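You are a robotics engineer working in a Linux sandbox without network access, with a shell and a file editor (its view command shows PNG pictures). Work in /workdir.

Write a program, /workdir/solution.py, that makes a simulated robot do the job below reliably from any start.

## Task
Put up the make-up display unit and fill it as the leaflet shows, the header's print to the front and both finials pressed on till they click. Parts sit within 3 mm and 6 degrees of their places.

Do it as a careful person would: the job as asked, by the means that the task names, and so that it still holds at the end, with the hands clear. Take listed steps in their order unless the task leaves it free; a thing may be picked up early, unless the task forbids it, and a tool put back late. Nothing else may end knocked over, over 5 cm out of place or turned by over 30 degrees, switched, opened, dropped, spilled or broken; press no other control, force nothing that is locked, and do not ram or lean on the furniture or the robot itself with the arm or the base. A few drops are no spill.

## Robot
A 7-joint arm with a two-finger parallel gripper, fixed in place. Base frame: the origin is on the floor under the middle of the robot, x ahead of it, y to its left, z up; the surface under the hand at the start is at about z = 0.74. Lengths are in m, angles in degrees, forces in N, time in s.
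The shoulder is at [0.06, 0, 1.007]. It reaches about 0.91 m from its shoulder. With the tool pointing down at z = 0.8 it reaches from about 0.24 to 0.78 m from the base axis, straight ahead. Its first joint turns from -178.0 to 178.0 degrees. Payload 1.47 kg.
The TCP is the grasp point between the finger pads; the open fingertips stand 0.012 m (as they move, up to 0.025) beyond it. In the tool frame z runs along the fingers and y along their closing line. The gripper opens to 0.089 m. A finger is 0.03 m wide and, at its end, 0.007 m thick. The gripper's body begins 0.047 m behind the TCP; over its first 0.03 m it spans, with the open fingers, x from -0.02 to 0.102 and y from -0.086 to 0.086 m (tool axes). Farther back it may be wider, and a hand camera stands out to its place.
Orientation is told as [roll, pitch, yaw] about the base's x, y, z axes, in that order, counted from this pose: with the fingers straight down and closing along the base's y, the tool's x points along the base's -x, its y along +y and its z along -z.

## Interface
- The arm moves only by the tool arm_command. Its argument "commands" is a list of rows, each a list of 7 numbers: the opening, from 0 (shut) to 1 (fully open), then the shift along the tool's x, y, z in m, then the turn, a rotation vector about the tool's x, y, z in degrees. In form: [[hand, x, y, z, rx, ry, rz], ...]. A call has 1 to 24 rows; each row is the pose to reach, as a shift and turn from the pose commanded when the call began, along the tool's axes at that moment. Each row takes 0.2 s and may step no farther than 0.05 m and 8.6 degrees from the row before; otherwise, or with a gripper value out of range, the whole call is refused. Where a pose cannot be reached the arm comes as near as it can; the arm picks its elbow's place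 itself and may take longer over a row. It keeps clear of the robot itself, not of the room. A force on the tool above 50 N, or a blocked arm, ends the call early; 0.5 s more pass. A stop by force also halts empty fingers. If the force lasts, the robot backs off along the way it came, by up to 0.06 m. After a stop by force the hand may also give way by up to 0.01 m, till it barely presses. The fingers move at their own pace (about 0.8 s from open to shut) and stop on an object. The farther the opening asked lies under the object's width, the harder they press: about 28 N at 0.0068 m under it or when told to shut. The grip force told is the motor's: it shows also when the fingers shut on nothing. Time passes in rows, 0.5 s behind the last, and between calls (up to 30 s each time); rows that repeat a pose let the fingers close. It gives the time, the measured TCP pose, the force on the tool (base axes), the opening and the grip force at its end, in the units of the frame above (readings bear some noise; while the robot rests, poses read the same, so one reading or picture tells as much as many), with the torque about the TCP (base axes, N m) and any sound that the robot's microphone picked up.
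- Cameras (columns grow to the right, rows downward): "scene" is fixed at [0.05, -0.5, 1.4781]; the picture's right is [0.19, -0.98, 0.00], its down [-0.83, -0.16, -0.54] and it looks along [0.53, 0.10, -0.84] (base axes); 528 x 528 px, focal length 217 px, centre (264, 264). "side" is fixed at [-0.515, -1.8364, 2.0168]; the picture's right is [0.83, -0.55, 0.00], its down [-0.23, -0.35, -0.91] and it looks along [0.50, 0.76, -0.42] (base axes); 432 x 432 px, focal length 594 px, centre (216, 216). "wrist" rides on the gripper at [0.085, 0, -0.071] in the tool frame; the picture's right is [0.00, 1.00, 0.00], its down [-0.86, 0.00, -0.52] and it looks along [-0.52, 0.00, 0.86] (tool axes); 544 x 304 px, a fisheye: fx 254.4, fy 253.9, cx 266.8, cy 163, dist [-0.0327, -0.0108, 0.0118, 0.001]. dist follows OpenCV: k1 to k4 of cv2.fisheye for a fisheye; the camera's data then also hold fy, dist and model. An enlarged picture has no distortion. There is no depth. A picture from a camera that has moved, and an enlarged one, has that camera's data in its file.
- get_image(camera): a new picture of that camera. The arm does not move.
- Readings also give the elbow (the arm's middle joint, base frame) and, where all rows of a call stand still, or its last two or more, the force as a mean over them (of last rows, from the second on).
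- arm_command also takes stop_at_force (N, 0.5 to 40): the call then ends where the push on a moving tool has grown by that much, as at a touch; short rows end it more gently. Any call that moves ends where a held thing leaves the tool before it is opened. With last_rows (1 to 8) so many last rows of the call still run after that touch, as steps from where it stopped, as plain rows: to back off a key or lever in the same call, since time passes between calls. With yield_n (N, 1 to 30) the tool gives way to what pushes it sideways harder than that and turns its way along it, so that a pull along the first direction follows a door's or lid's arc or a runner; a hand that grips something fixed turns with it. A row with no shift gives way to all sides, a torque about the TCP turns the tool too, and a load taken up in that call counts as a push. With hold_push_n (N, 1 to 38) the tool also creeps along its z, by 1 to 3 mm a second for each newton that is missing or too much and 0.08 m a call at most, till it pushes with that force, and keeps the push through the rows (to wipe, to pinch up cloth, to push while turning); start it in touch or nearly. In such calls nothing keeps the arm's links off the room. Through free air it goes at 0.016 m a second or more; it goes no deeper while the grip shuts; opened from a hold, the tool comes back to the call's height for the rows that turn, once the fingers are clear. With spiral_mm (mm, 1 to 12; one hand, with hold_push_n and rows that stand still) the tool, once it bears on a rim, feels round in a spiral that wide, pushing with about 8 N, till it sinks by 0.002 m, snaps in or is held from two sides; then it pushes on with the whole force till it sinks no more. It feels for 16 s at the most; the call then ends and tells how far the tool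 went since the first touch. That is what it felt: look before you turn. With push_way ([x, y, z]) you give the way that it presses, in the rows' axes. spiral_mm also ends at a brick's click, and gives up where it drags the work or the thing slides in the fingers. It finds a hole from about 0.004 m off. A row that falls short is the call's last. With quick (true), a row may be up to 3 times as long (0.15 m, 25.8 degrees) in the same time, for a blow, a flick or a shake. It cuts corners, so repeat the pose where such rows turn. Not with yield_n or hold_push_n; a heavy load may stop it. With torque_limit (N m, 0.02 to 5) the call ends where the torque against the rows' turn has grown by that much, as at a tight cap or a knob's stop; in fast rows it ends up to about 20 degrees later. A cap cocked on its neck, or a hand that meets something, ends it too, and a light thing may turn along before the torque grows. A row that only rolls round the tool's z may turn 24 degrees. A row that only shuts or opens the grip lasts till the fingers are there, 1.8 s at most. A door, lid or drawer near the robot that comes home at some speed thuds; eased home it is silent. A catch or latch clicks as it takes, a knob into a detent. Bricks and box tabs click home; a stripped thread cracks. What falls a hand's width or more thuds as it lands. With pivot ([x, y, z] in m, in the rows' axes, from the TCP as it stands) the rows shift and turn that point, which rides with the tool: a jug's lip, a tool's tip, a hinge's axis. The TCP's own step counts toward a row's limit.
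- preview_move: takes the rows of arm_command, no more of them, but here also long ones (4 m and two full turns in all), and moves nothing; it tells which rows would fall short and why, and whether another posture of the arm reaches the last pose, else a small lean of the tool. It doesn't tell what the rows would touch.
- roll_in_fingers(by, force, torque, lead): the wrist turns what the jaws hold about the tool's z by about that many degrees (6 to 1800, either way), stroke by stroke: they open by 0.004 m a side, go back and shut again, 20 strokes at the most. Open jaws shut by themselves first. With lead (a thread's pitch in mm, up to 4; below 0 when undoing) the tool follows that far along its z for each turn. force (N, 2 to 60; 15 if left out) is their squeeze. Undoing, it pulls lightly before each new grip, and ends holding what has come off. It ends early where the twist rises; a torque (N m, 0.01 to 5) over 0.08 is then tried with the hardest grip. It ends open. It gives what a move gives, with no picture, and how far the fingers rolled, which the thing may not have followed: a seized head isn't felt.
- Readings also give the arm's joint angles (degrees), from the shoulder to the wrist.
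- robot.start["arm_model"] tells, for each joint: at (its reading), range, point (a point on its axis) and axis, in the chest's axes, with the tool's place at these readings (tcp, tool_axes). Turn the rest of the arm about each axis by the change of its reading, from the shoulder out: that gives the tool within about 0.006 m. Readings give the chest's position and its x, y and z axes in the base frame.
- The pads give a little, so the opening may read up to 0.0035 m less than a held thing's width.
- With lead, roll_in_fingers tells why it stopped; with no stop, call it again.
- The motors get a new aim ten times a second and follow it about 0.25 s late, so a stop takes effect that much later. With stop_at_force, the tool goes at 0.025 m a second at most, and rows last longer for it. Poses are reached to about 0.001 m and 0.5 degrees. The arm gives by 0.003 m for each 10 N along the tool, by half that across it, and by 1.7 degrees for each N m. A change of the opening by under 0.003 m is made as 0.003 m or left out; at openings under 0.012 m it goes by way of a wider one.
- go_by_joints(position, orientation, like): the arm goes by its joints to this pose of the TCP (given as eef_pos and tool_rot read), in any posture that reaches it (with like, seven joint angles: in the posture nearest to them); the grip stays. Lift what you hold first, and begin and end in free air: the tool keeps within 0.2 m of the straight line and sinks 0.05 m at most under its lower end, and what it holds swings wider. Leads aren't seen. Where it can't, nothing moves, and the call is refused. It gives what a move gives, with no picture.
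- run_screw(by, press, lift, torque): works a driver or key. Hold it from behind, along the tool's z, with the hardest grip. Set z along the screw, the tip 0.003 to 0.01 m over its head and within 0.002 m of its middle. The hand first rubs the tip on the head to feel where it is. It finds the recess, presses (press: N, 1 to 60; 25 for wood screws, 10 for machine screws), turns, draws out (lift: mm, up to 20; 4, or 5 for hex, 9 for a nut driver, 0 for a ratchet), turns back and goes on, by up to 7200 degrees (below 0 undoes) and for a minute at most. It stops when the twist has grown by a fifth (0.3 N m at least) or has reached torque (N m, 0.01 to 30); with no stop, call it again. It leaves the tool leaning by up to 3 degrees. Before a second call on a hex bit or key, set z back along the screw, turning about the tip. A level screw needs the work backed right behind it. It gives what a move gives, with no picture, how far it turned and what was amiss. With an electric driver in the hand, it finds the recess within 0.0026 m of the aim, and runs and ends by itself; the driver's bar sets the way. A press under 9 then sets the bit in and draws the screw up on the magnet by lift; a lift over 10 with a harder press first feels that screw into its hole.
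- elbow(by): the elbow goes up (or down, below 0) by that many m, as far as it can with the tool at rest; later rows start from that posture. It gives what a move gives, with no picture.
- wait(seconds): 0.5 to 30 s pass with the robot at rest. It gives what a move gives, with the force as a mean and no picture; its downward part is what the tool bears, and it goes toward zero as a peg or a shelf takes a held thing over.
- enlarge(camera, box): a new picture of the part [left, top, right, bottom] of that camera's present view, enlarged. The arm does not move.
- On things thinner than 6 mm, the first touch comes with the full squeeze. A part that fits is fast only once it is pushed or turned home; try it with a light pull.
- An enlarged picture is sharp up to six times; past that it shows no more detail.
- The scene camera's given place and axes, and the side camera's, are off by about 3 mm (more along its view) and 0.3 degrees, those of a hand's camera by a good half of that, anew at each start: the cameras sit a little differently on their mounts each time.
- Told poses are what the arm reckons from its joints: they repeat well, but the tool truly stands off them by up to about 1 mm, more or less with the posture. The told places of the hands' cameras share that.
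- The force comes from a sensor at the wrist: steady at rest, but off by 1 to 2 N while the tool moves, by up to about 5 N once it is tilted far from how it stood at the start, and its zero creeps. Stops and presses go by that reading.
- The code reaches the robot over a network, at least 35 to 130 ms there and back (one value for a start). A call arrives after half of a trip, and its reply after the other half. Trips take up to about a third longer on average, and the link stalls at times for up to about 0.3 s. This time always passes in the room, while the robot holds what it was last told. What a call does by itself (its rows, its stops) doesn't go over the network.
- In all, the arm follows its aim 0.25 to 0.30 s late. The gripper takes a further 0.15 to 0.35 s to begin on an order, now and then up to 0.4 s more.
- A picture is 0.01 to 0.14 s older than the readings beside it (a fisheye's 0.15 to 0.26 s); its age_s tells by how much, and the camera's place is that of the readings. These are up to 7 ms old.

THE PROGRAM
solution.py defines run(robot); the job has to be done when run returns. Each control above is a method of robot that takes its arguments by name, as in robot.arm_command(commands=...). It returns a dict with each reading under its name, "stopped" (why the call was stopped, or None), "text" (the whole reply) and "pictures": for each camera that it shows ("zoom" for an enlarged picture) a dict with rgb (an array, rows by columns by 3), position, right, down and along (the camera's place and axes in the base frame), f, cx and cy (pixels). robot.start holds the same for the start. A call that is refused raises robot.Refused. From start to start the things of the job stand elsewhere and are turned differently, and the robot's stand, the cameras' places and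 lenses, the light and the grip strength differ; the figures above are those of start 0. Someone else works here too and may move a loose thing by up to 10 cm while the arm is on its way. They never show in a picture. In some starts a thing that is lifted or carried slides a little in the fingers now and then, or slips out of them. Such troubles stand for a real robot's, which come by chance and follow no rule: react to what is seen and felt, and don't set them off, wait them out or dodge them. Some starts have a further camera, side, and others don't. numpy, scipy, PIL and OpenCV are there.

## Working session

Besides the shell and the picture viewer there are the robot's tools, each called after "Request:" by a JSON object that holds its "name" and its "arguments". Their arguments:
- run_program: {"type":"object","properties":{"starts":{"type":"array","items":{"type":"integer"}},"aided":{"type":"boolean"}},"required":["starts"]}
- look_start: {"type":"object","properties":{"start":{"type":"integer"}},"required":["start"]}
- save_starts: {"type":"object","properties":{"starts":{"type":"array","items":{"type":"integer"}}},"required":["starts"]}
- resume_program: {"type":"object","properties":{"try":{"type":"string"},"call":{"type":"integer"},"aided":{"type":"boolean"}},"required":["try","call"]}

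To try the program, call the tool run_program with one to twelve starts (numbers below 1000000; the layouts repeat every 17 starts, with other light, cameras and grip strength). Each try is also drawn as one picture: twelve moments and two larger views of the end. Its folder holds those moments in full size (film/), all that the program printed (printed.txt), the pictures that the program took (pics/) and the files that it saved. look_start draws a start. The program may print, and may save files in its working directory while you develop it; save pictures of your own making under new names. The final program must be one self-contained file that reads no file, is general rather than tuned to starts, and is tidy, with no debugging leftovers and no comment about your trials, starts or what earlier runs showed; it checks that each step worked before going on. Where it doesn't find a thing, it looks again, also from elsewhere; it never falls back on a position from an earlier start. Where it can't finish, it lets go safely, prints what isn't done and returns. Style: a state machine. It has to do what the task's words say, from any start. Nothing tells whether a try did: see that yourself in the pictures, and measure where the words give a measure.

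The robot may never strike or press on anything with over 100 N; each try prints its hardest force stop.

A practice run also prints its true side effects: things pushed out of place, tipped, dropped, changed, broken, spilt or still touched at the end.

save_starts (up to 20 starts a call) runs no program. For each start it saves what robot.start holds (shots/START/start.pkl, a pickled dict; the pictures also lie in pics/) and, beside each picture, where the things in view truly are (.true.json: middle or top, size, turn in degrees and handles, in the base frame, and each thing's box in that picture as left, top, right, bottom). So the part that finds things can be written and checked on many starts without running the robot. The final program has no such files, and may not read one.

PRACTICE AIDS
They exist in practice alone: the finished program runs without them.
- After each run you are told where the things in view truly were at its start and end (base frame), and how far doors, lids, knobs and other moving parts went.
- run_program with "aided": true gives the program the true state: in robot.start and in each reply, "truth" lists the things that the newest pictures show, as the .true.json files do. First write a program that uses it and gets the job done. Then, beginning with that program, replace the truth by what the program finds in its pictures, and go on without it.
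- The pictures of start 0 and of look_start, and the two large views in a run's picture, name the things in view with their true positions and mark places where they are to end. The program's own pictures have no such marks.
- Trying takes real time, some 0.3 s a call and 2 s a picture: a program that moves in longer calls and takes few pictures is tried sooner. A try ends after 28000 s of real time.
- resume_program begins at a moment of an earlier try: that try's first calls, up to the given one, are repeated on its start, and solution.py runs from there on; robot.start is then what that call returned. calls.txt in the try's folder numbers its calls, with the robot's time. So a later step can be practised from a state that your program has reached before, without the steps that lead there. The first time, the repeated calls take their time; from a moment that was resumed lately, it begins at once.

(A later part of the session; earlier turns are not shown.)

View /workdir/v/a.png

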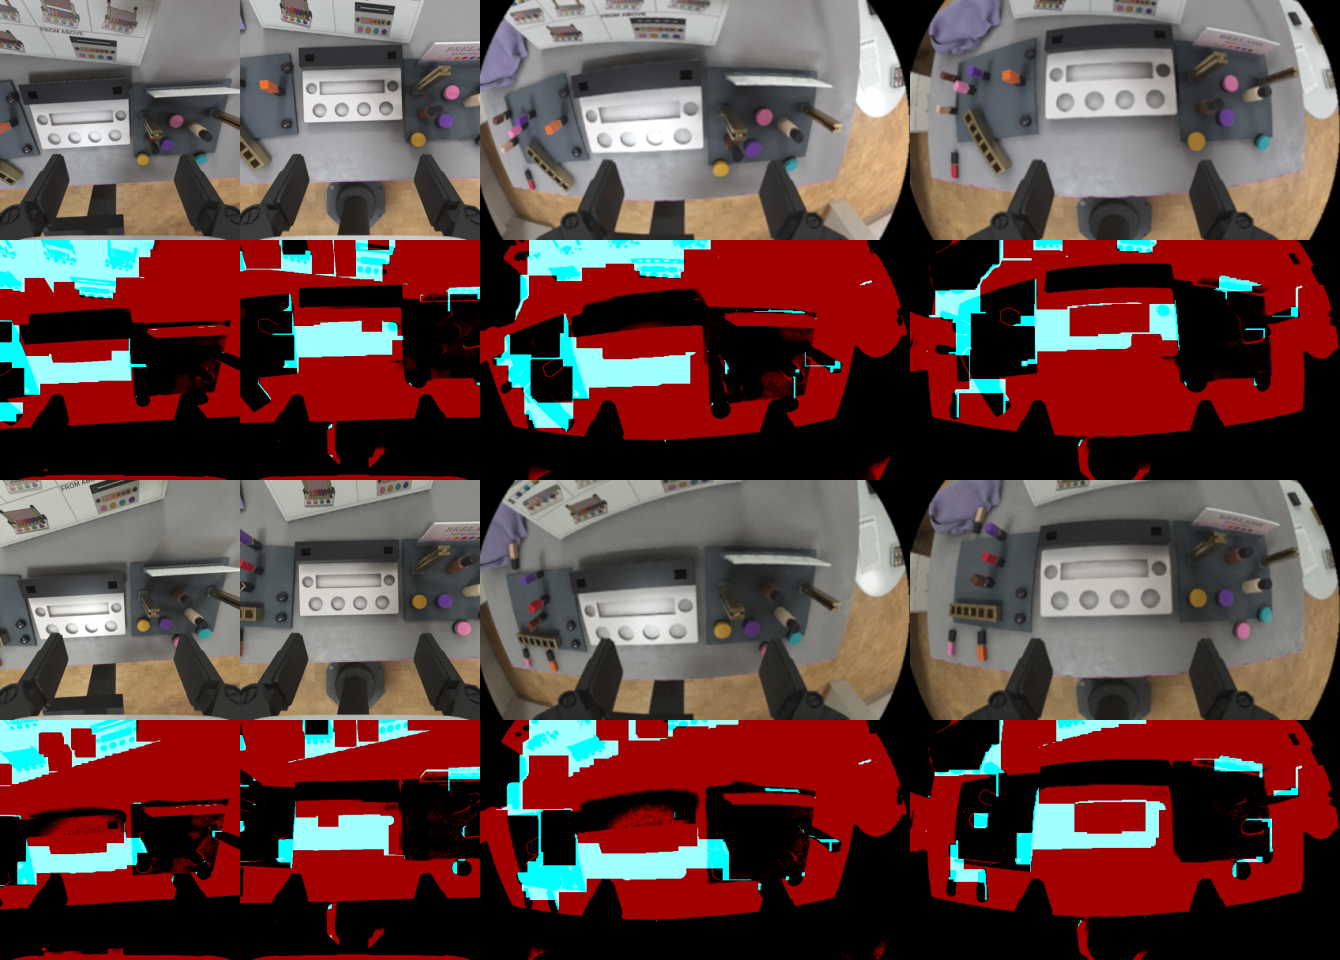

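```bash
cd /workdir && ls && ls src dev && wc -l src/*.py && cat build.sh && diff <(cat dev/src_b/*.py) <(cat src/*.py)
```

```text
__pycache__
build.sh
crop.py
dev
lg.sh
pics
runs
shots
solution.py
src
start0
sv
tr.sh
truth_all.txt
v
dev:
_resume.py
beta.py
cal4.py
cal5.py
calib.py
calib2.py
calib3.py
callpics.py
cand.py
cand_c.py
cand_d.py
cmp.py
collect2.py
collect_closeups.py
collect_run.py
common.py
crops.py
det.py
det2.py
ed.py
ends.py
ends2.py
evi.py
fin.py
final_a.py
final_b.py
fincases.py
fixsum.py
fixt.py
grid.py
heldtest.py
hplan.py
hw.pk
hw.py
hw2.py
inject.py
leaf.py
leaf2.py
leaf3.py
leaf4.py
lib0.py
lib1.py
mkresume.py
mos.py
mount0.pkl
noop.py
oldsv.py
ortho.py
pics.py
plan.py
q3.py
rec.py
recal.py
rep266.py
reseed.py
resurvey.py
show.py
simdrop.py
simplan.py
slips.py
src_a
src_b
stack.py
stats.py
sview.py
sweep.py
t1.py
trace.py
why.py
why2.py
worms.py
zoomtest.py

src:
10_geometry.py
20_shapes.py
25_parts.py
30_view.py
40_find.py
45_scene.py
50_reach.py
55_plan.py
60_arm.py
70_job.py
   101 src/10_geometry.py
   165 src/20_shapes.py
   143 src/25_parts.py
   261 src/30_view.py
   406 src/40_find.py
   308 src/45_scene.py
   205 src/50_reach.py
   264 src/55_plan.py
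   153 src/60_arm.py
   550 src/70_job.py
  2556 total
#!/bin/sh
# usage: build.sh [extra dev files]
cd /workdir; cat src/*.py > solution.py; for f in "$@"; do printf '\n\n' >> solution.py; cat "$f" >> solution.py; done; python3 -m py_compile solution.py
354c354
<     """The print is on the face that looks along -y."""
---
>     """The print is on the face that looks along -y; only its lower part has a colour to speak of."""
356c356,357
<     s.box((197.6, 4), (0, 100), "card", bevel=0.3)
---
>     s.solid((197.6, 2), (18, 58), "card", at=(0, -1), bevel=0.3)
>     s.box((197.6, 4), (0, 100), None, bevel=0.3)
382c383,384
<     s.box((420, 1), (0, 297), "print", bevel=0)
---
>     s.box((420, 1), (6, 303), "print", bevel=0, foot=1)
>     s.solid((420, 1), (0, 6))
690c692
< LEAFLET_LEAN = 35
---
> LEAFLET_LEAN = 30
692a695
> ON_TABLE = (30, 30, 1, 0.3, 0.3, 10)  # slack of a fixture that is being looked for
913,914c916
<         return max((fit(thing, views, others, reach, (30, 30, 1, 0.3, 0.3, 10)) for reach in (0.006, 0.015)),
<                    key=edge_merit)
---
>         return max((fit(thing, views, others, reach, ON_TABLE) for reach in (0.006, 0.015)), key=edge_merit)
946,947c948,949
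<         return score * (0.5 + result.share) * (score > 0.4 * seen)
<     if result.share < GOOD_FIT or score < 0.05 * seen or overlaps(thing, others):
---
>         return score * (result.share + result.weakest) * (score > 0.25 * seen)
>     if result.share < GOOD_FIT or score <= 0.05 * seen or overlaps(thing, others):
977a980,985
>     if thing.kind == "leaflet":  # its print tells its place only roughly, and makes it seem further off
>         foot = pose([*place_of(frame)[:2], TABLE_Z]) @ turn(bearing(frame[:3, 0]) * Z)
>         steps = [*product(range(-56, 57, 8), [0], [0]), *product([0], range(-75, 16, 15), range(-15, 16, 5))]
>         return [foot @ pose([x * MM, y * MM, 0]) @ turn(angle * Z) @ turn(-LEAFLET_LEAN * X) for x, y, angle in steps]
>     if not may_tumble(thing.shape):
>         return [frame] + slid_poses(thing)
980c988
<              "rail": [a * frame[:3, 0] for a in (90, 180, 270)]}.get(thing.kind, [])
---
>              "rail": [a * frame[:3, 0] for a in (90, 180, 270)], "header": [*180 * frame[:3, :3].T]}.get(thing.kind, [])
986a995
>     reach, slack = (0.004, (6, 6, 3, 6, 6, 15)) if may_tumble(result.thing.shape) else (0.008, ON_TABLE)
988c997
<         rivals = [fit(result.thing.at(frame), close_ones(colours), others, 0.004, (6, 6, 3, 6, 6, 15))
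---
>         rivals = [fit(result.thing.at(frame), close_ones(colours), others, reach, slack)
1002a1012,1013
>     for other in tried:
>         weights *= other.shape.distance(apply(inverse(other.pose), seeds)) > 2 * MM
1012c1023
<         if fits and may_tumble(shape):
---
>         if fits:
1238c1249
<                 if result and stage is PART_KINDS and thing not in seated and result.weakest < SURE_FIT:
---
>                 if result and thing not in seated and result.weakest < SURE_FIT:
1273,1275d1283
<         if thing.kind == "leaflet":
<             score, seen = colour_score(thing, thing.pose, colours)
<             return Fit(thing, 1, 1, 1) if score > 0.4 * seen else None
```

```bash
cd /workdir && cat src/40_find.py
```

```text
# ------------------------------------------------------------ finding things

# hue and its half range; saturation and brightness ranges, the table's grey being 1
PAINTS = {
    "beige": (25, 6, 0.20, 0.42, 0.70, 1.9), "pink": (332, 9, 0.30, 0.58, 0.70, 1.9),
    "orange": (18, 6, 0.58, 0.92, 0.80, 1.9), "red": (355, 7, 0.50, 0.90, 0.50, 1.6),
    "purple": (267, 9, 0.43, 0.72, 0.45, 1.5), "brown": (13, 6, 0.25, 0.62, 0.30, 0.9),
    "light": (34, 8, 0.17, 0.35, 0.55, 1.6), "dark": (20, 7, 0.27, 0.62, 0.30, 1.0),
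    "gold": (41, 6, 0.52, 0.88, 0.75, 1.9), "teal": (180, 10, 0.36, 0.85, 0.50, 1.5),
    "brass": (46, 15, 0.19, 0.62, 0.22, 1.9), "card": (352, 16, 0.09, 0.26, 0.65, 1.9),
    "cloth": (260, 14, 0.16, 0.40, 0.30, 1.6), "mat": (203, 22, 0.10, 0.34, 0.30, 0.85),
    "floor": (33, 9, 0.33, 0.66, 0.65, 1.8),
    "black": (0, 180, -1.0, 0.10, -1.0, 0.40), "white": (0, 180, -1.0, 0.10, 1.10, 9.0),
    "table": (0, 180, -1.0, 0.08, 0.50, 1.40), "glare": (0, 180, -1.0, 0.25, 1.45, 9.0),
}
TELLING = {"black": (0.7, 0.4)}  # for and against: shadows look black too, and glossy black may look grey
STANCES = {0: 1.0, 90: 0.9, 20: 0.8, 70: 0.8, 180: 0.7}  # tilts to try, and their odds
DARK_SPOTS = {SHAPES["finial"]: 0, DARK_POT: 180}  # shapes without a colour, and the one tilt to try
AREA = np.array([[0.25, -0.70], [0.95, 0.66]])  # the part of the table that is searched
LEAFLET_LEAN = 30
GOOD_FIT, SURE_FIT, CLEAR_FIT = 0.33, 0.45, 0.56  # shares of a thing's edges that have to be found
IN_SIGHT = 8  # the least amount of them that tells its pose
ON_TABLE = (30, 30, 1, 0.3, 0.3, 10)  # slack of a fixture that is being looked for


def table_grey(views):
    """The colour that the camera gives to the table's grey."""
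    greys = []
    for view in views:
        pixels = view.rgb[::4, ::4].reshape(-1, 3).astype(float) + 1
        top = pixels.max(1)
        greys.append(np.median(pixels[(pixels.min(1) > 0.7 * top) & (top > 0.8 * np.median(top))], axis=0))
    return np.median(greys, axis=0)


def within(value, low, high, soft):
    return np.clip(np.minimum(value - low, high - value) / soft + 1, 0, 1)


class Colours:
    """Tells how much each pixel of a view looks like a paint, and which are accounted for."""

    def __init__(self, view, grey):
        self.view, self._likeness, self._votes = view, {}, {}
        smooth = cv2.GaussianBlur(view.rgb.astype(np.float32), (0, 0), 0.6 if view.fisheye else 1.0)
        self.hsv = cv2.cvtColor(smooth / grey.astype(np.float32), cv2.COLOR_RGB2HSV).astype(np.float16)
        self.free = view.inside(view.grid).astype(np.float32)
        self.cover(Thing("hand", view.hand, view.tool))

    def keep_to(self, table):
        """Leaves out the floor, which has the colour of brass."""
        rays = self.view.rays(self.view.grid)
        spots = self.view.eye + rays * (TABLE_Z - self.view.eye[2]) / np.minimum(rays[..., 2:], -0.01)
        beyond = ((spots[..., :2] < table[0] + 0.008) | (spots[..., :2] > table[1] - 0.008)).any(-1)
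        self.free[beyond & (cv2.dilate(self.like("floor") + self.like("black"), np.ones((5, 5))) > 0.3)] = 0
        self._votes.clear()

    def cover(self, thing):
        """Leaves out what a known thing fills, unless other things may lie on it."""
        for solid in thing.shape.solids:
            if (thing.shape.kind, solid.paint) not in (("base", "white"), ("mat", "mat")):
                pixels = self.view.project(apply(thing.pose, corners(solid)))
                hull = cv2.convexHull(np.rint(np.clip(pixels, -5000, 5000)).astype(np.int32))
                cv2.fillConvexPoly(self.free, hull, 0)
        self._votes.clear()

    def window(self, angle):
        return np.ones((int(self.view.focal[0] * angle / 2) * 2 + 1,) * 2)

    def like(self, paint):
        if paint not in self._likeness:
            hue, saturation, value = cv2.split(self.hsv.astype(np.float32))
            if paint == "print":
                lines = cv2.morphologyEx(value, cv2.MORPH_BLACKHAT, np.ones((5, 5))) > 0.08 * value + 0.02
                paper = cv2.dilate(self.like("table") + self.like("white"), np.ones((5, 5))) > 0.5
                likeness = cv2.morphologyEx(lines * paper * self.free, cv2.MORPH_CLOSE, self.window(0.14))
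            elif paint == "spot":
                around = cv2.morphologyEx(value, cv2.MORPH_CLOSE, self.window(0.12))
                likeness = within(value / (around + 0.01), -1, 0.66, 0.1) * within(saturation, -1, 0.13, 0.05)
                likeness = cv2.morphologyEx(likeness * (value < 0.5), cv2.MORPH_CLOSE, self.window(0.025))
            else:
                middle, half, *ranges = PAINTS[paint]
                likeness = (within((hue - middle + 180) % 360 - 180, -half, half, 4)
                            * within(saturation, *ranges[:2], 0.05) * within(value, *ranges[2:], 0.08))
            self._likeness[paint] = np.rint(likeness * 255).astype(np.uint8)
        return self._likeness[paint] * np.float32(1 / 255)

    def votes(self, paint):
        """For each pixel: 1 speaks for the paint, -1 against it. Glare and other parts say little."""
        if paint not in self._votes:
            like = self.like(paint)
            ground = np.maximum(self.like("table"), self.like("mat") * (paint != "mat"))
            against = np.maximum(ground, 0.35 * (1 - self.like("glare")))
            pro, contra = TELLING.get(paint, (1, 1))
            self._votes[paint] = self.free * (pro * like - contra * (1 - like) * against)
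        return self._votes[paint]


def close_ones(colours):
    """The enlarged views, which are the ones that are fit for edges."""
    return [c.view for c in colours if c.view.fisheye is None]


def colour_score(thing, frames, colours):
    """How well the pictures' colours bear out the thing at these poses.

    Gives the votes on the surface that the views would show, and how much
    that is, both counted in whole views of the thing.
    """
    points, normals, paints = thing.shape.skin
    frames = frames.astype(np.float32)
    middles = apply(frames, thing.shape.middle[None])[..., 0, :]
    score, seen = np.zeros((2,) + middles.shape[:-1])
    for paint in set(paints) - {""}:
        world = apply(frames, points[paints == paint].astype(np.float32))
        for c in colours:
            if not c.view.shows(middles, thing.shape.radius).any():
                continue
            sight = np.einsum("...i,...ij->...j", unit(c.view.eye - middles), frames[..., :3, :3])
            areas = np.maximum(sight @ normals[paints == paint].T, 0)
            pixels = c.view.project(world)
            score += dot(areas, c.view.sample(c.votes(thing.paint if paint == OWN else paint), pixels))
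            seen += dot(areas, c.view.sample(c.free, pixels))
    return score, seen


def mean_colour(thing, frames, colours):
    """The colour score with less regard to how many views there are of a place."""
    score, seen = colour_score(thing, frames, colours)
    return score / np.sqrt(seen + 1)


def paint_share(points, paint, colours):
    """In what share of the views that see them the points have this paint, and in how many."""
    agree, count = 0, 0
    for c in colours:
        pixels = c.view.project(points.astype(np.float32))
        agree = agree + c.view.sample(c.like(paint) * c.free, pixels)
        count = count + c.view.sample(c.free, pixels)
    return agree / np.maximum(count, 1), count


def seed_points(paint, top, colours, scene):
    """Points over the table that several views show in this paint, with weights."""
    heights = TABLE_Z + np.arange(0.006, top, 0.007)[:, None, None]
    found = []
    for c in colours:
        rays = c.view.rays(scene.rng.permutation(c.view.grid[c.like(paint) * c.free > 0.6])[:800])
        points = c.view.eye + rays * (heights - c.view.eye[2]) / np.minimum(rays[:, 2:], -0.1)
        found.append(points.reshape(-1, 3))
    points = np.vstack(found)
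    points = points[((points[:, :2] > scene.table[0] - 0.02) & (points[:, :2] < scene.table[1] + 0.02)).all(1)]
    if not len(points):
        return points, np.zeros(0)
    share, count = paint_share(points, paint, colours)
    return points, np.maximum(share * count / (count + 1.5) - 0.35, 0) ** 2


def lowest(shape, frames):
    return apply(frames, shape.corners)[..., 2].min(-1)


def may_tumble(shape):
    return shape.kind not in FIXTURE_KINDS


def rested(shape, frames, scene):
    """The poses raised or lowered onto what is under their middles."""
    ground = scene.level(apply(frames, shape.middle[None])[..., 0, :]) if may_tumble(shape) else TABLE_Z
    return shifted(frames, np.multiply.outer(ground - lowest(shape, frames), Z))


def flat_poses(thing, within_angle, scene):
    """The thing resting on each face that looks about downward, the nearest first."""
    faces = np.vstack([thing.pose[:3, :3].T, -thing.pose[:3, :3].T])
    if not thing.shape.symmetry:
        faces = np.array([faces[2], faces[5], unit(np.cross(np.cross(faces[2], Z + 1e-6), faces[2]))])
    angles = angle_between(faces, Z)
    return [rested(thing.shape, turned_about(thing.pose, thing.middle, swing(faces[i], Z)), scene)
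            for i in angles.argsort() if angles[i] < within_angle]


def random_poses(thing, tilt, seeds, scene):
    """Poses with this tilt that have the first solid at the seeds; flat ones rest on the ground."""
    shape, count, rng = thing.shape, len(seeds), scene.rng
    spin = 90 * rng.integers(4, size=(count, 1)) * may_tumble(shape)
    frames = turn(rng.uniform(0, 360, (count, 1)) * Z) @ turn(tilt * X) @ turn(spin * Z)
    anchor = shape.solids[0].centre + shape.solids[0].half * rng.uniform(-0.6, 0.6, (count, 3))
    frames = shifted(frames, seeds - np.einsum("nij,nj->ni", frames[:, :3, :3], anchor))
    aloft = (rng.random(count) < 0.4 * is_free(shape, tilt)) & (lowest(shape, frames) > TABLE_Z)
    return np.where(aloft[:, None, None], frames, rested(shape, frames, scene))


def is_free(shape, tilt):
    return may_tumble(shape) and tilt % 90 > 0


def distinct(shape, frames, scores, count):
    """The best poses, no two of which are about the same."""
    ends = apply(frames, shape.middle + np.array([Z, -Z, X * (shape.symmetry in (1, 2))]) * shape.radius)
    scores, picked = np.where(scores > 0.5 * scores.max(), scores, 0), []
    while len(picked) < count and scores.max() > 0:
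        picked.append(scores.argmax())
        scores[np.linalg.norm(ends - ends[picked[-1]], axis=-1).max(-1) < 0.4 * shape.radius] = 0
    return frames[picked]


def climb(thing, frames, colours, scene, free):
    """Jiggles each pose toward better colours; only free ones may tip or leave the ground."""
    shape, tries, rng = thing.shape, 20, scene.rng
    for size in 0.7 ** np.arange(7):
        steps = rng.normal(size=(len(frames), tries, 6)) * size * (rng.random((len(frames), tries, 6)) < 0.6)
        steps[:, 0] = 0
        steps *= [0.15 * shape.radius] * 2 + [0.006] + [15 * free] * 2 + [15]
        middle = apply(frames, shape.middle[None])
        trials = (pose(middle + steps[..., :3]) @ turn(steps[..., 3:].reshape(-1, 3)).reshape(-1, tries, 4, 4)
                  @ pose(-middle) @ frames[:, None])
        trials[..., 2, 3] += np.maximum(TABLE_Z - lowest(shape, trials), 0)
        trials = trials if free else rested(shape, trials, scene)
        scores = mean_colour(thing, trials, colours)
        frames = trials[np.arange(len(frames)), scores.argmax(1)]
    return frames, scores.max(1)


def edge_merit(result):
    return ((result.share + result.weakest) / 2 - 0.22) * result.amount


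def convincing(result, share=GOOD_FIT):
    return result.share > share and result.weakest > 0.6 * share


def first_or_better(results):
    """The first fit, unless another is clearly better."""
    best = max(results, key=edge_merit)
    return best if edge_merit(best) > 1.1 * edge_merit(results[0]) + 1 else results[0]


def fit_from_afar(thing, views, others):
    """Edge fit from a rough pose; it tries the turns that colours can't tell apart."""
    shape = thing.shape
    views = [v for v in views if v.shows(thing.middle, shape.radius)]
    if not may_tumble(shape):
        return max((fit(thing, views, others, reach, ON_TABLE) for reach in (0.006, 0.015)), key=edge_merit)
    spins = {"lipstick": (0, 30, 60), "post": (0, 30, 60, 90, 120, 150)}.get(shape.kind, (0,))
    return max((fit(thing.at(thing.pose @ turn(a * Z)), views, others, 0.004, (6, 6, 4, 6, 6, 20))
                for a in spins), key=edge_merit)


def overlaps(thing, others):
    inner = apply(thing.pose, thing.shape.skin.points)
    return any((o.shape.distance(apply(inverse(o.pose), inner)) < 0.5 * MM).mean() > 0.3 for o in others
               if o.shape.kind == thing.shape.kind or o.shape.kind not in ("base", "rail", "mat"))


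def rough_poses(thing, seeds, weights, colours, scene):
    """The poses that the colours bear out best. Dark spots need many, since shadows look like them."""
    shape, rough = thing.shape, []
    stances, count = ({DARK_SPOTS[shape]: 1.0}, 12) if shape in DARK_SPOTS else (STANCES, 5)
    for tilt, odds in stances.items() if may_tumble(shape) else [(-LEAFLET_LEAN * (shape.kind == "leaflet"), 1)]:
        frames = random_poses(thing, tilt, seeds[scene.rng.choice(len(seeds), 400, p=weights / weights.sum())], scene)
        frames = distinct(shape, frames, mean_colour(thing, frames, colours), count)
        if len(frames):
            frames, scores = climb(thing, frames, colours, scene, is_free(shape, tilt))
            rough += [(odds * mean_colour(thing, frame, colours), frame)
                      for frame in distinct(shape, frames, scores, count - 2)]
    rough.sort(key=lambda entry: -entry[0])
    return [frame for score, frame in rough[:count + 1] if score > 0.6 * rough[0][0]]


def merit(result, colours, others):
    """How well edges and colours together bear out a fit, and how likely its stance is; 0 if they don't."""
    thing = result.thing
    score, seen = colour_score(thing, thing.pose, colours)
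    if thing.kind == "leaflet":
        return score * (result.share + result.weakest) * (score > 0.25 * seen)
    if result.share < GOOD_FIT or score <= 0.05 * seen or overlaps(thing, others):
        return 0
    odds = STANCES.get(round(thing.tilt / 10) * 10, STANCES[20]) ** {"finial": 3, "rail": 0}.get(thing.kind, 1)
    return odds * (score / seen + 0.5) * edge_merit(result) / np.sqrt(result.amount)


def end_for_end(thing):
    """The thing turned over, with its first solid in the same place."""
    centre = apply(thing.pose, thing.shape.solids[0].centre[None])[0]
    return thing.at(turned_about(thing.pose, centre, 180 * thing.pose[:3, 0]))


def by_its_pin(post, views, others):
    """The ends of a fallen post look much alike; this puts its top where the pin is seen."""
    ends = [fit(end, views, others, 0.002, (2,) * 6).thing for end in (post, end_for_end(post))]
    pins = [fit(Thing("pin", PIN, end.pose), views, others + [end], MM, (0.3,) * 6) for end in ends]
    as_it_is, turned = ((pin.share - 0.2) * pin.amount for pin in pins)
    return ends[1] if turned > as_it_is + 1 else post


def slid_poses(thing):
    """The thing a little way off, lengthwise and crosswise; the rail also a pocket further on."""
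    level = thing.pose[:3, np.abs(thing.pose[2, :3]).argmin()]
    pockets = (-POCKET_PITCH, POCKET_PITCH) if thing.kind == "rail" else ()
    return ([shifted(thing.pose, 6 * MM * heading(bearing(level) + a)) for a in range(0, 360, 90)]
            + [thing.pose @ pose(pitch * MM * X) for pitch in pockets])


def lookalikes(thing, scene):
    """Poses that are easily taken for the one that the thing seems to have."""
    frame, ends = thing.pose, [thing, end_for_end(thing)]
    if thing.kind == "leaflet":  # its print tells its place only roughly, and makes it seem further off
        foot = pose([*place_of(frame)[:2], TABLE_Z]) @ turn(bearing(frame[:3, 0]) * Z)
        steps = [*product(range(-56, 57, 8), [0], [0]), *product([0], range(-75, 16, 15), range(-15, 16, 5))]
        return [foot @ pose([x * MM, y * MM, 0]) @ turn(angle * Z) @ turn(-LEAFLET_LEAN * X) for x, y, angle in steps]
    if not may_tumble(thing.shape):
        return [frame] + slid_poses(thing)
    tips = [15 * heading(a) for a in range(0, 360, 90)]
    tips += {"finial": [90 * heading(a) for a in range(0, 360, 45)], "post": [90 * frame[:3, 2]],
             "rail": [a * frame[:3, 0] for a in (90, 180, 270)], "header": [*180 * frame[:3, :3].T]}.get(thing.kind, [])
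    return ([end.pose for end in ends] + [flat for end in ends for flat in flat_poses(end, 60, scene)]
            + [turned_about(frame, thing.middle, tip) for tip in tips] + slid_poses(thing))


def reconsider(result, colours, others, scene):
    """The best of a fit and those of its lookalikes."""
    reach, slack = (0.004, (6, 6, 3, 6, 6, 15)) if may_tumble(result.thing.shape) else (0.008, ON_TABLE)
    for _ in range(3):
        rivals = [fit(result.thing.at(frame), close_ones(colours), others, reach, slack)
                  for frame in lookalikes(result.thing, scene)]
        best = max(rivals, key=lambda rival: merit(rival, colours, others))
        if merit(best, colours, others) <= 1.05 * merit(result, colours, others):
            break
        result = best
    return result


def search(thing, colours, scene):
    """Looks for a thing whose place is unknown; gives its fit, or None."""
    shape, others = thing.shape, scene.besides()
    seeds, weights = seed_points(thing.paint or shape.solids[0].paint,
                                 shape.height + 0.05 * may_tumble(shape), colours, scene)
    results, tried = [], [o for o in others if o.kind == shape.kind]
    for other in tried:
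        weights *= other.shape.distance(apply(inverse(other.pose), seeds)) > 2 * MM
    for _ in range(8 if shape in DARK_SPOTS else 4):
        for other in tried:
            weights *= np.where(other.shape.distance(apply(inverse(other.pose), seeds)) < 0.008, 0.05, 1)
        if not weights.any() or (results and convincing(results[0], CLEAR_FIT)):
            break
        fits = [fit_from_afar(thing.at(frame), close_ones(colours), others)
                for frame in rough_poses(thing, seeds, weights, colours, scene)]
        tried = [result.thing for result in fits]
        fits.sort(key=lambda result: -merit(result, colours, others))
        if fits:
            fits[0] = reconsider(fits[0], colours, others, scene)
        results = sorted((r for r in results + fits[:1] if merit(r, colours, others) > 0),
                         key=lambda result: -merit(result, colours, others))
    return results[0] if results else None


def search_upturned(pot, colours, scene):
    """A pot that lies upside down shows hardly more than a dark spot."""
    result = search(Thing(pot.name, DARK_POT, pot.pose, "spot"), colours, scene)
    if result and result.thing.tilt > 150 and convincing(result, SURE_FIT):
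        return result._replace(thing=pot.at(result.thing.pose))
    return None


def fit_held(thing, view, others):
    """The fit of a thing that may have slid and turned between the pads; None if the picture doesn't tell."""
    axes = view.tool[:3, :3]
    still = fit(thing, [view], others, 0.002, (0.5, 0.5, 1, 0.5, 0.5, 0.5), axes)
    if still.amount < IN_SIGHT:
        return still._replace(thing=thing)
    if still.weakest > CLEAR_FIT + 0.1:
        return still
    if len(visible_outline(view, thing, others)) < 0.8 * len(visible_outline(view, thing, [])):
        return still if convincing(still, CLEAR_FIT) else None

    def worth(result):
        distance, angle = apart(*(inverse(t.pose) @ view.tool for t in (thing, result.thing)))
        return (result.share + result.weakest) / 2 - 4 / (result.amount + 4) - 3 * distance - 0.003 * angle

    angles, slack = ((0,), 0.5) if thing.kind == "finial" else ((0, -10, 10, -22, 22), 4)  # its outline shows no turn
    slides = (view.tool @ pose([x * MM, 0, z * MM]) @ turn(angle * Y) @ inverse(view.tool)
              for x, z, angle in product((0, -7, 7), (-6, 0, 6, 12, 18), angles))
    slid = max((fit(thing.at(slide @ thing.pose), [view], others, 0.004, (3, 0.5, 3, 0.5, slack, 0.5), axes)
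                for slide in slides), key=worth)
    if convincing(slid, CLEAR_FIT) and worth(slid) > worth(still) + 0.08:
        return slid
    return still if convincing(still, SURE_FIT) else None


def table_extent(colours):
    """The corners of the table's top, as far as it lies in the searched area."""
    axes = [np.arange(low, high, 0.005) for low, high in AREA.T]
    grid = np.stack([*np.meshgrid(*axes, indexing="ij"), np.full([len(a) for a in axes], TABLE_Z)], -1)
    wood, seen = paint_share(grid, "floor", colours)
    patches = ndimage.label(np.pad(wood > 0.4, 1, constant_values=True))[0]
    floor = (patches == patches[0, 0])[1:-1, 1:-1]  # brass has its colour too, but doesn't reach the area's rim
    spans, strip = [], abs(axes[1]) < 0.4
    for i, ticks in enumerate(axes):
        bare, shown = (np.compress(strip, mask, 1 - i).sum(1 - i) for mask in (floor, seen > 0))
        runs = ndimage.label(bare < (0.3, 0.12)[i] * (shown + 1))[0]
        strip = runs == np.bincount(runs[runs > 0]).argmax()
        spans.append(ticks[strip][[0, -1]])
    return np.array(spans).T
```

```bash
cd /workdir && cat src/45_scene.py; cat dev/fixt.py dev/fixsum.py dev/resurvey.py dev/leaf3.py
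```

```text
# ------------------------------------------------------------- the whole scene

FIXTURES = [("base", "base"), ("leaflet", "leaflet"), ("first mat", "mat"), ("second mat", "mat")]
FIXTURE_KINDS = ["base", "leaflet", "mat"]
PART_KINDS = ["header", "rail", "post", "pot", "bottle", "lipstick", "finial"]  # in the order of the search
DULL_PAINTS = ("beige", "brown")  # looked for last, when what resembles them is accounted for
HEAP_CELL, HEAP_SLOPE = 0.005, 1.6
HEAP_DOUBTS = (0, 0.012, 0.025, 0.04)  # how far the hand may go into the cloth's outline if it has to
LEVELS = TABLE_Z + np.array([0, MAT_TOP, 13, 21, 46, 148]) * MM  # the table, the mats and the seats' floors
NEAR = (2, 2, 2, 3, 3, 3)  # slack of a thing that should be where it was
SETTLED = (3, 3, 0.5, 0.2, 0.2, 3)  # of one that stands firm
FLAT = (2, 2, 0.05, 0.03, 0.03, 3)  # and of one that can only slide


def inventory():
    things = ([Thing(name, SHAPES[kind], np.eye(4)) for name, kind in FIXTURES]
              + [Thing(seat.name, SHAPES[seat.kind], np.eye(4), seat.paint) for seat in SEATS])
    return sorted(things, key=lambda t: ((FIXTURE_KINDS + PART_KINDS).index(t.kind), t.paint in DULL_PAINTS))


def equal_turns(shape, step=15):
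    """The turns about its own z that leave a shape as it is."""
    return turn(np.arange(0, 360, 360 / shape.symmetry if shape.symmetry else step)[:, None] * Z)


def turned_like(shape, frame, model):
    """The pose that equals frame for this shape and is turned most like the model."""
    if not shape.symmetry:
        return pose(place_of(frame), (turn(swing(model[:3, 2], frame[:3, 2])) @ model)[:3, :3])
    frames = frame @ equal_turns(shape)
    return frames[(frames[:, :3, 0] @ model[:3, 0]).argmax()]


def levelled(frame):
    """A pose that is nearly upright, put upright and, if it is near one, on a level that things stand on."""
    off = min(LEVELS - frame[2, 3], key=abs)
    return shifted(turned_about(frame, place_of(frame), swing(frame[:3, 2], Z)), off * (abs(off) < 2.5 * MM) * Z)


def paint_seen(thing, colours, others):
    """What share of the thing's visible main colour the pictures bear out, and how much of it is in view."""
    points, normals, paints = thing.shape.skin
    main = paints == thing.shape.solids[0].paint
    points, normals = apply(thing.pose, points[main]), normals[main] @ thing.pose[:3, :3].T
    agree = seen = 0.0
    for c in colours:
        sight = unit(c.view.eye - points)
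        pixels = c.view.project(points)
        areas = np.maximum(dot(sight, normals), 0) * c.view.inside(pixels)
        if areas.any():
            areas *= ~c.view.hidden(points + sight * 2 * MM, others) * (1 - c.view.sample(c.like("glare"), pixels))
            agree += areas @ c.view.sample(c.like(thing.paint or thing.shape.solids[0].paint), pixels)
            seen += areas.sum()
    return agree / max(seen, 1e-6), seen


def print_contrast(header, views):
    """How much the brightness varies over the face of the header that should bear the print."""
    grid = np.stack(np.meshgrid(spread(80, 2), -2, 62 + spread(28, 2)), -1).reshape(-1, 3) * MM
    points, spreads = apply(header.pose, grid), []
    for view in views:
        pixels = view.project(points)
        shown = view.inside(pixels) & ~view.hidden(points, [])
        if shown.mean() > 0.5 and unit(header.middle - view.eye) @ header.pose[:3, 1] > 0.2:
            shades = view.sample(view.shade, pixels[shown]).mean(-1)
            spreads.append(np.median(shades) - np.percentile(shades, 4))
    return min(spreads, default=None)


class Scene:
    """What is known of the table and the things on it."""

    def __init__(self):
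        self.things, self.table, self.grey = {}, None, None
        self.heap = np.zeros((0, 3))
        self.rng = np.random.default_rng(0)

    def put(self, thing):
        self.things[thing.name] = thing

    def besides(self, *names):
        return [thing for name, thing in self.things.items() if name not in names]

    def with_heap_lower(self, by):
        """The cloth is lower than its outline lets it seem."""
        scene = copy(self)
        scene.heap = self.heap - by * Z
        return scene

    def doubted(self, things):
        """The scene and, if the cloth is near one of the things, the same with the cloth lower and lower."""
        near = any((np.linalg.norm(self.heap - thing.middle, axis=1) < 0.2).any() for thing in things)
        return map(self.with_heap_lower, HEAP_DOUBTS if near else HEAP_DOUBTS[:1])

    def without(self, *things):
        scene = copy(self)
        scene.things = {name: thing for name, thing in self.things.items() if thing not in things}
        return scene

    def missing(self):
        return [thing for thing in inventory() if thing.name not in self.things]

    def level(self, points):
        """The height of the table, the mat or the base under the points."""
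        heights = np.zeros(points.shape[:-1])
        for thing in (t for t in self.things.values() if t.kind in ("mat", "base")):
            own = apply(inverse(thing.pose), points.reshape(-1, 3)).reshape(points.shape)
            for solid in (s for s in thing.shape.solids if s.paint):
                over = (np.abs(own - solid.centre) < solid.half)[..., :2].all(-1)
                heights = np.maximum(heights, over * (solid.centre + solid.half)[2])
        return TABLE_Z + heights

    # ---- seats

    def carriers(self, seat):
        """The things that a seat is in; none while they aren't in place themselves."""
        if seat.carrier == "base":
            return [self.things["base"]]
        names = {"rail": ["rail"], "posts": ["left post", "right post"],
                 "post": [seat.name.replace("finial", "post")]}[seat.carrier]
        carriers = [self.occupant(s) for s in SEATS if s.name in names]
        return carriers if all(carriers) else []

    def seat_pose(self, seat):
        """Where a part stands when it is home."""
        frames = [turned_like(c.shape, c.pose, self.things["base"].pose) for c in self.carriers(seat)]
        if not frames:
            return None
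        mouths = [apply(frame, seat.mouth[None])[0] for frame in frames]
        across = mouths[-1] - mouths[0] if len(frames) > 1 else frames[0][:3, 0]
        return pose(np.mean(mouths, axis=0) - seat.depth * Z) @ turn(bearing(across) * Z)

    def occupant(self, seat):
        """The part that sits in a seat, if it is the right one."""
        goal = self.seat_pose(seat)
        for thing in self.things.values() if goal is not None else ():
            if (thing.kind, thing.paint) == (seat.kind, seat.paint):
                distance, angle = apart(turned_like(thing.shape, thing.pose, goal), goal)
                if distance < 7 * MM and angle < 8 and thing.pose[2, 3] - goal[2, 3] < 4 * MM:
                    return thing
        return None

    # ---- recognition

    def _colours(self, views):
        self.grey = table_grey(views)
        colours = [Colours(view, self.grey) for view in views]
        self.table = table_extent(colours)
        for c in colours:
            c.keep_to(self.table)
        return colours

    def find_base(self, views):
        colours = self._colours(views)
        result = search(inventory()[0], colours, self)
        if result:
            self.put(result.thing)
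        return self.things.get("base")

    def recognise(self, views):
        """Brings everything up to date with these pictures of the whole table."""
        colours, old = self._colours(views), self.things
        seated = [self.occupant(seat) for seat in SEATS if "base" in old]
        for view in close_ones(colours):
            register(view, self.besides("leaflet"))
        self.things = {}
        for stage in (FIXTURE_KINDS, PART_KINDS):
            for thing in (t for t in old.values() if t.kind in stage):
                others = [t for t in old.values() if t is not thing]
                result = self._confirm(thing, colours, others)
                if result and thing not in seated and result.weakest < SURE_FIT:
                    result = reconsider(result, colours, others, self)
                unseen = thing in seated and paint_seen(thing, colours, others)[1] < 0.5
                if unseen or (result and np.abs(result.thing.corners - thing.corners).max() < 2.5 * MM):
                    self._keep(thing, colours)
                elif result:
                    self._accept(result.thing, colours)
            for look in (self._look_at_likely_places, self._search):
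                for thing in self.missing():
                    result = thing.kind in stage and look(thing, colours)
                    if result:
                        self._accept(result.thing, colours)
            self._register(close_ones(colours), old)
        self._find_holders()
        self._find_heap(colours)

    def _look_at_likely_places(self, thing, colours):
        results = [self._confirm(thing.at(frame), colours, self.besides(), SURE_FIT)
                   for frame in self._likely_poses(thing)]
        return max(filter(None, results), key=edge_merit, default=None)

    def _search(self, thing, colours):
        return search(thing, colours, self) or thing.kind == "pot" and search_upturned(thing, colours, self)

    def _register(self, views, old):
        """The arm's pose is a little off in each picture; this makes them agree on the things found."""
        for _ in range(2):
            for view in views:
                register(view, self.besides("leaflet"))
            for thing in self.besides("leaflet"):
                if thing is not old.get(thing.name):
                    self.put(fit(thing, views, self.besides(thing.name), 0.002, FLAT).thing)

    def _confirm(self, thing, colours, others, share=GOOD_FIT):
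        """The fit of a thing that is about where it is thought to be, or None."""
        slack, share = (NEAR, share) if may_tumble(thing.shape) else (SETTLED, 0.75 * share)
        result = fit(thing, close_ones(colours), others, 0.004, slack)
        painted = thing.kind == "header" or paint_seen(result.thing, colours, others)[0] > 0.15
        return result if painted and convincing(result, share) and not overlaps(result.thing, others) else None

    def _accept(self, thing, colours):
        views = close_ones(colours)
        if thing.kind == "post" and thing.tilt > 10:
            thing = by_its_pin(thing, views, self.besides(thing.name))
        thing = self.settled(thing, views)
        if thing.kind == "header":
            other_way = thing.at(thing.pose @ turn(180 * Z))
            front, back = print_contrast(thing, views), print_contrast(other_way, views)
            if (0.1 if back is None else back) > (0.1 if front is None else front):
                thing = other_way
        self._keep(thing, colours)

    def _keep(self, thing, colours):
        self.put(thing)
        for c in colours:
            c.cover(thing)

    def settled(self, thing, views):
        """A thing that stands or lies about flat on the ground is put flat on it."""
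        if thing.kind == "leaflet":
            return thing
        doubt = (2.5 if may_tumble(thing.shape) else 8) * MM
        for flat in flat_poses(thing, 10, self):
            if np.abs(thing.at(flat).corners - thing.corners)[:, 2].max() < doubt:
                return fit(thing.at(flat), views, self.besides(thing.name), 0.002, FLAT).thing
        return thing.at(shifted(thing.pose, max(TABLE_Z - lowest(thing.shape, thing.pose), 0) * Z))

    def _holder_poses(self, kind):
        """For each mat and way round: where it would hold a post or the header."""
        places = {"post": POST_HOLDERS, "header": [HEADER_STAND]}.get(kind, [])
        return [(mat.at(frame), frame @ pose(np.array([*place, MAT_TOP]) * MM))
                for mat in self.things.values() if mat.kind == "mat"
                for frame in mat.pose @ equal_turns(mat.shape) for place in places]

    def _likely_poses(self, thing):
        seated = [self.seat_pose(seat) for seat in SEATS
                  if (seat.kind, seat.paint) == (thing.kind, thing.paint) and "base" in self.things]
        return [frame for _, frame in self._holder_poses(thing.kind)] + [f for f in seated if f is not None]

    def _find_holders(self):
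        for thing in self.besides():
            for mat, frame in self._holder_poses(thing.kind):
                if apart(frame, thing.pose)[0] < 0.01:
                    self.put(Thing(mat.name, HOLDER_MAT, mat.pose))

    def _find_heap(self, colours):
        """The top of the space that the cloth may fill: no view shows anything else through it."""
        masks = []
        for c in colours:
            cloth = cv2.morphologyEx(c.like("cloth") * c.free, cv2.MORPH_CLOSE, c.window(0.04))
            masks.append(np.maximum(cloth, 1 - c.free))
        axes = [np.arange(low, high, HEAP_CELL) for low, high in AREA.T + [[0, 0.15], [0, 0]]]
        ground = np.stack([*np.meshgrid(*axes), np.full((len(axes[1]), len(axes[0])), TABLE_Z + HEAP_CELL)], -1)
        share, seen = paint_share(ground, "cloth", colours)
        patches, _ = ndimage.label(ndimage.binary_opening((share > 0.5) & (seen > 0.5), iterations=2))
        large = (np.bincount(patches.ravel()) * HEAP_CELL ** 2 > 0.005)[patches] & (patches > 0)
        under = ndimage.binary_dilation(ndimage.binary_fill_holes(large), iterations=2)
        self.heap = np.zeros((0, 3))
        if under.any():
            heights = np.arange(0, 0.13, HEAP_CELL)
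            points = ground[under][:, None] + heights[:, None] * Z
            against = sum(c.view.sample(mask, c.view.project(points)) < 0.15 for c, mask in zip(colours, masks))
            filled, inside = np.logical_and.accumulate(against < 2, axis=1), under.copy()
            inside[under] = filled[:, 0]
            depth = ndimage.distance_transform_edt(inside)[under] * HEAP_CELL
            self.heap = points[filled & (heights < HEAP_SLOPE * depth[:, None] + 0.01)]


def calibrate(base, views, mount):
    """The base and the camera's true place on the hand, from pictures taken with the hand turned about its axis.

    The base is fitted to each picture by itself; the answer is what makes these fits agree.
    """
    start = mount
    prior = 1 / np.r_[0.05, 0.05, 0.3 * MM, np.radians([0.2, 0.2, 20]), [2 * MM] * 3, np.radians([0.2] * 3)] ** 2
    for reaches in ((0.003, 0.006, 0.012), (0.002, 0.005), (0.0015,)):
        drift = inverse(start) @ mount
        drift = np.r_[0, 0, base.pose[2, 3] - TABLE_Z, np.radians(swing(Z, base.pose[:3, 2])),
                      place_of(drift), np.radians(turn_of(drift))]
        left, right = np.diag(prior), -prior * drift
        for view in views:
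            view.mount_at(mount)
            own = max((fit(base, [view], [], reach, (10, 10, 2, 0.3, 0.3, 5)) for reach in reaches), key=edge_merit)
            if not convincing(own, SURE_FIT):
                continue
            match = match_edges(view, own.thing, visible_outline(view, own.thing, []), MM)
            gaps = match.points - apply(base.pose @ inverse(own.thing.pose), match.points)
            rows, _ = edge_equations(match, base.middle, MM / 2)
            camera_rows, weights = edge_equations(match, view.eye, MM / 2)
            rows = np.hstack([rows, -camera_rows @ np.kron(np.eye(2), view.camera[:3, :3])])
            left += 4 * rows.T @ (rows * weights[:, None])
            right += 4 * rows.T @ (weights * (match.offsets + dot(match.normals, gaps)))
        step = np.linalg.solve(left, right)
        base = base.at(nudged(base.pose, step[:6], base.middle))
        mount = mount @ nudged(np.eye(4), step[6:], np.zeros(3))
    return base, mount
"""fixt.py MODULE SEEDS [nolikely]: fixtures, header and posts in the saved first surveys"""
import os; os.environ['OMP_NUM_THREADS']=os.environ['OPENBLAS_NUM_THREADS']='1'
import sys,glob,json,pickle,time,importlib; sys.path[:0]=['/workdir','/workdir/dev']
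S=importlib.import_module(sys.argv[1]); globals().update({k:v for k,v in vars(S).items() if not k.startswith('__')})
from callpics import table
from multiprocessing import Pool
cv2.setNumThreads(1)
def load(f):
    j=json.load(open(f[:-4]+'.json')); j['rgb']=cv2.imread(f)[...,::-1].copy(); return j
_inv=S.inventory
S.inventory=lambda: [t for t in _inv() if t.kind in('base','leaflet','mat','header')]
S.Scene._find_heap=lambda *a: None
if 'nolikely' in sys.argv: S.Scene._likely_poses=lambda *a: []
def one(run):
    c,f=table(run); w=0.0888; out=[]
    cache=f'/workdir/sv/cal_{run}.pk'
    if not os.path.exists(cache):
        scene=Scene(); base=scene.find_base([View(load(x),w,CAMERA_MOUNT) for x in f[:20]])
        base,mount=calibrate(base,[View(load(x),w,CAMERA_MOUNT) for x in f[20:26]],CAMERA_MOUNT); pickle.dump((base.pose,mount),open(cache,'wb'))
    P,mount=pickle.load(open(cache,'rb'))
    for seed in eval(sys.argv[2]):
        scene=Scene(); scene.rng=np.random.default_rng(seed); scene.put(Thing('base',SHAPES['base'],P))
        views=[View(load(x),w,mount) for x in f[:20]]; t0=time.process_time(); scene.recognise(views); dt=time.process_time()-t0
        s=f'{run} {seed} {dt:4.1f}s missing {[t.name for t in scene.missing()]}'
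        for t in sorted(scene.besides('base'),key=lambda t:(t.kind,t.middle[1])):
            r=fit(t,views[1::2],scene.besides(t.name),MM,(.01,)*6)
            s+=f' | {t.kind} {((t.middle-place_of(P))*1000).round().astype(int)} {bearing(t.pose[:3,0]):.0f} {r.share:.2f}/{r.weakest:.2f}'+(' BAD' if r.weakest<(0.5 if t.kind=='leaflet' else 0.33) else '')+(' col %.2f'%np.divide(*colour_score(t,t.pose,scene._colours(views))) if t.kind=='leaflet' else '')
        out.append(s)
    return '\n'.join(out)
if __name__=='__main__':
    runs=[os.path.basename(d) for d in sorted(glob.glob('/workdir/runs/'+os.environ.get('RUNS','0[345]*'))) if len(glob.glob(d+'/pics/*'))>70 and not os.path.basename(d).startswith(('038','041'))]
    with Pool(2) as p:
        for s in p.imap(one,runs): print(s,flush=True)
import re,collections,sys
by=collections.defaultdict(list); n=0; ts=[]
for l in open(sys.argv[1]):
    n+=1; ts.append(float(re.search(r'(\S+)s missing',l)[1]))
    m=re.match(r'\d+_start(\d+).*leaflet \[\s*(\S+)\s+(\S+)\s+(\S+)\] (\S+) (\S+)',l)
    if m: by[int(m[1])%17].append(f'({m[2]},{m[3]},{m[5]};{m[6][1:4]})')
    h=re.search(r'header \[.*?\] (\S+)',l)
    if 'BAD' in l or "missing ['" in l or (h and abs(float(h[1])+90)>10): print(l[:240].rstrip())
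print(n,'time',sum(ts)/n,max(ts))
for k in sorted(by): print(k,' '.join(by[k]))
"""resurvey.py RUN: repeats the first survey of a clean run from its saved pictures"""
import sys,json,pickle,time; sys.path[:0]=['/workdir','/workdir/dev']
from solution import *
import solution as S
from callpics import table
def load(f):
    j=json.load(open(f[:-4]+'.json')); j['rgb']=cv2.imread(f)[...,::-1].copy(); return j
def rounds(run):
    c,f=table(run); by={a[0]:b for a,b in zip(c,f)}
    kinds=[l.split()[-1] for l in open(f'/workdir/runs/{run}/calls.txt')]
    return c,f,by,kinds
def desc(t): return f'{t.name}: {(t.middle*1000).round(1)} tilt {t.tilt:.1f} yaw {bearing(t.pose[:3,0]):.1f} {"H" if t.shape is HOLDER_MAT else ""}'
def first(run,attempts=1,verbose=True):
    c,f=table(run); scene=Scene()
    views=[View(load(x),0.0887,CAMERA_MOUNT) for x in f[:20]]
    base=scene.find_base(views); close=[View(load(x),0.0887,CAMERA_MOUNT) for x in f[20:26]]
    base,mount=calibrate(base,close,CAMERA_MOUNT); scene.put(base)
    for v in views: v.mount_at(mount)
    for a in range(attempts):
        if a: views=views[-20:]+[View(load(x),0.0887,mount) for x in f[6+20*a:26+20*a]]
        scene.recognise(views)
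        if verbose: print(a,'missing',[t.name for t in scene.missing()]); [print('   ',desc(t)) for t in scene.besides()]
    return scene,views,mount
if __name__=='__main__':
    first(sys.argv[1],int(sys.argv[2]))
from leaf import *
def reconsider(result, colours, others, scene):
    print('  from',desc(result),'merit %.2f'%merit(result,colours,others),np.round(colour_score(result.thing,result.thing.pose,colours),1))
    for _ in range(3):
        rivals = [fit(result.thing.at(frame), close_ones(colours), others, 0.008, ON_TABLE) for frame in lookalikes(result.thing, scene)]
        best = max(rivals, key=lambda rival: merit(rival, colours, others)); e=max(rivals,key=edge_merit)
        for tag,r in (('best',best),('edge',e)): print('     ',tag,desc(r),'merit %.2f'%merit(r,colours,others),np.round(colour_score(r.thing,r.thing.pose,colours),1))
        if merit(best, colours, others) <= 1.05 * merit(result, colours, others): break
        result = best
    return result
S.reconsider=reconsider
for run in sys.argv[1:]:
    scene,colours=setup(run); scene.rng=np.random.default_rng(1)
    r=search(inventory()[1],colours,scene); print(run,desc(r))
```

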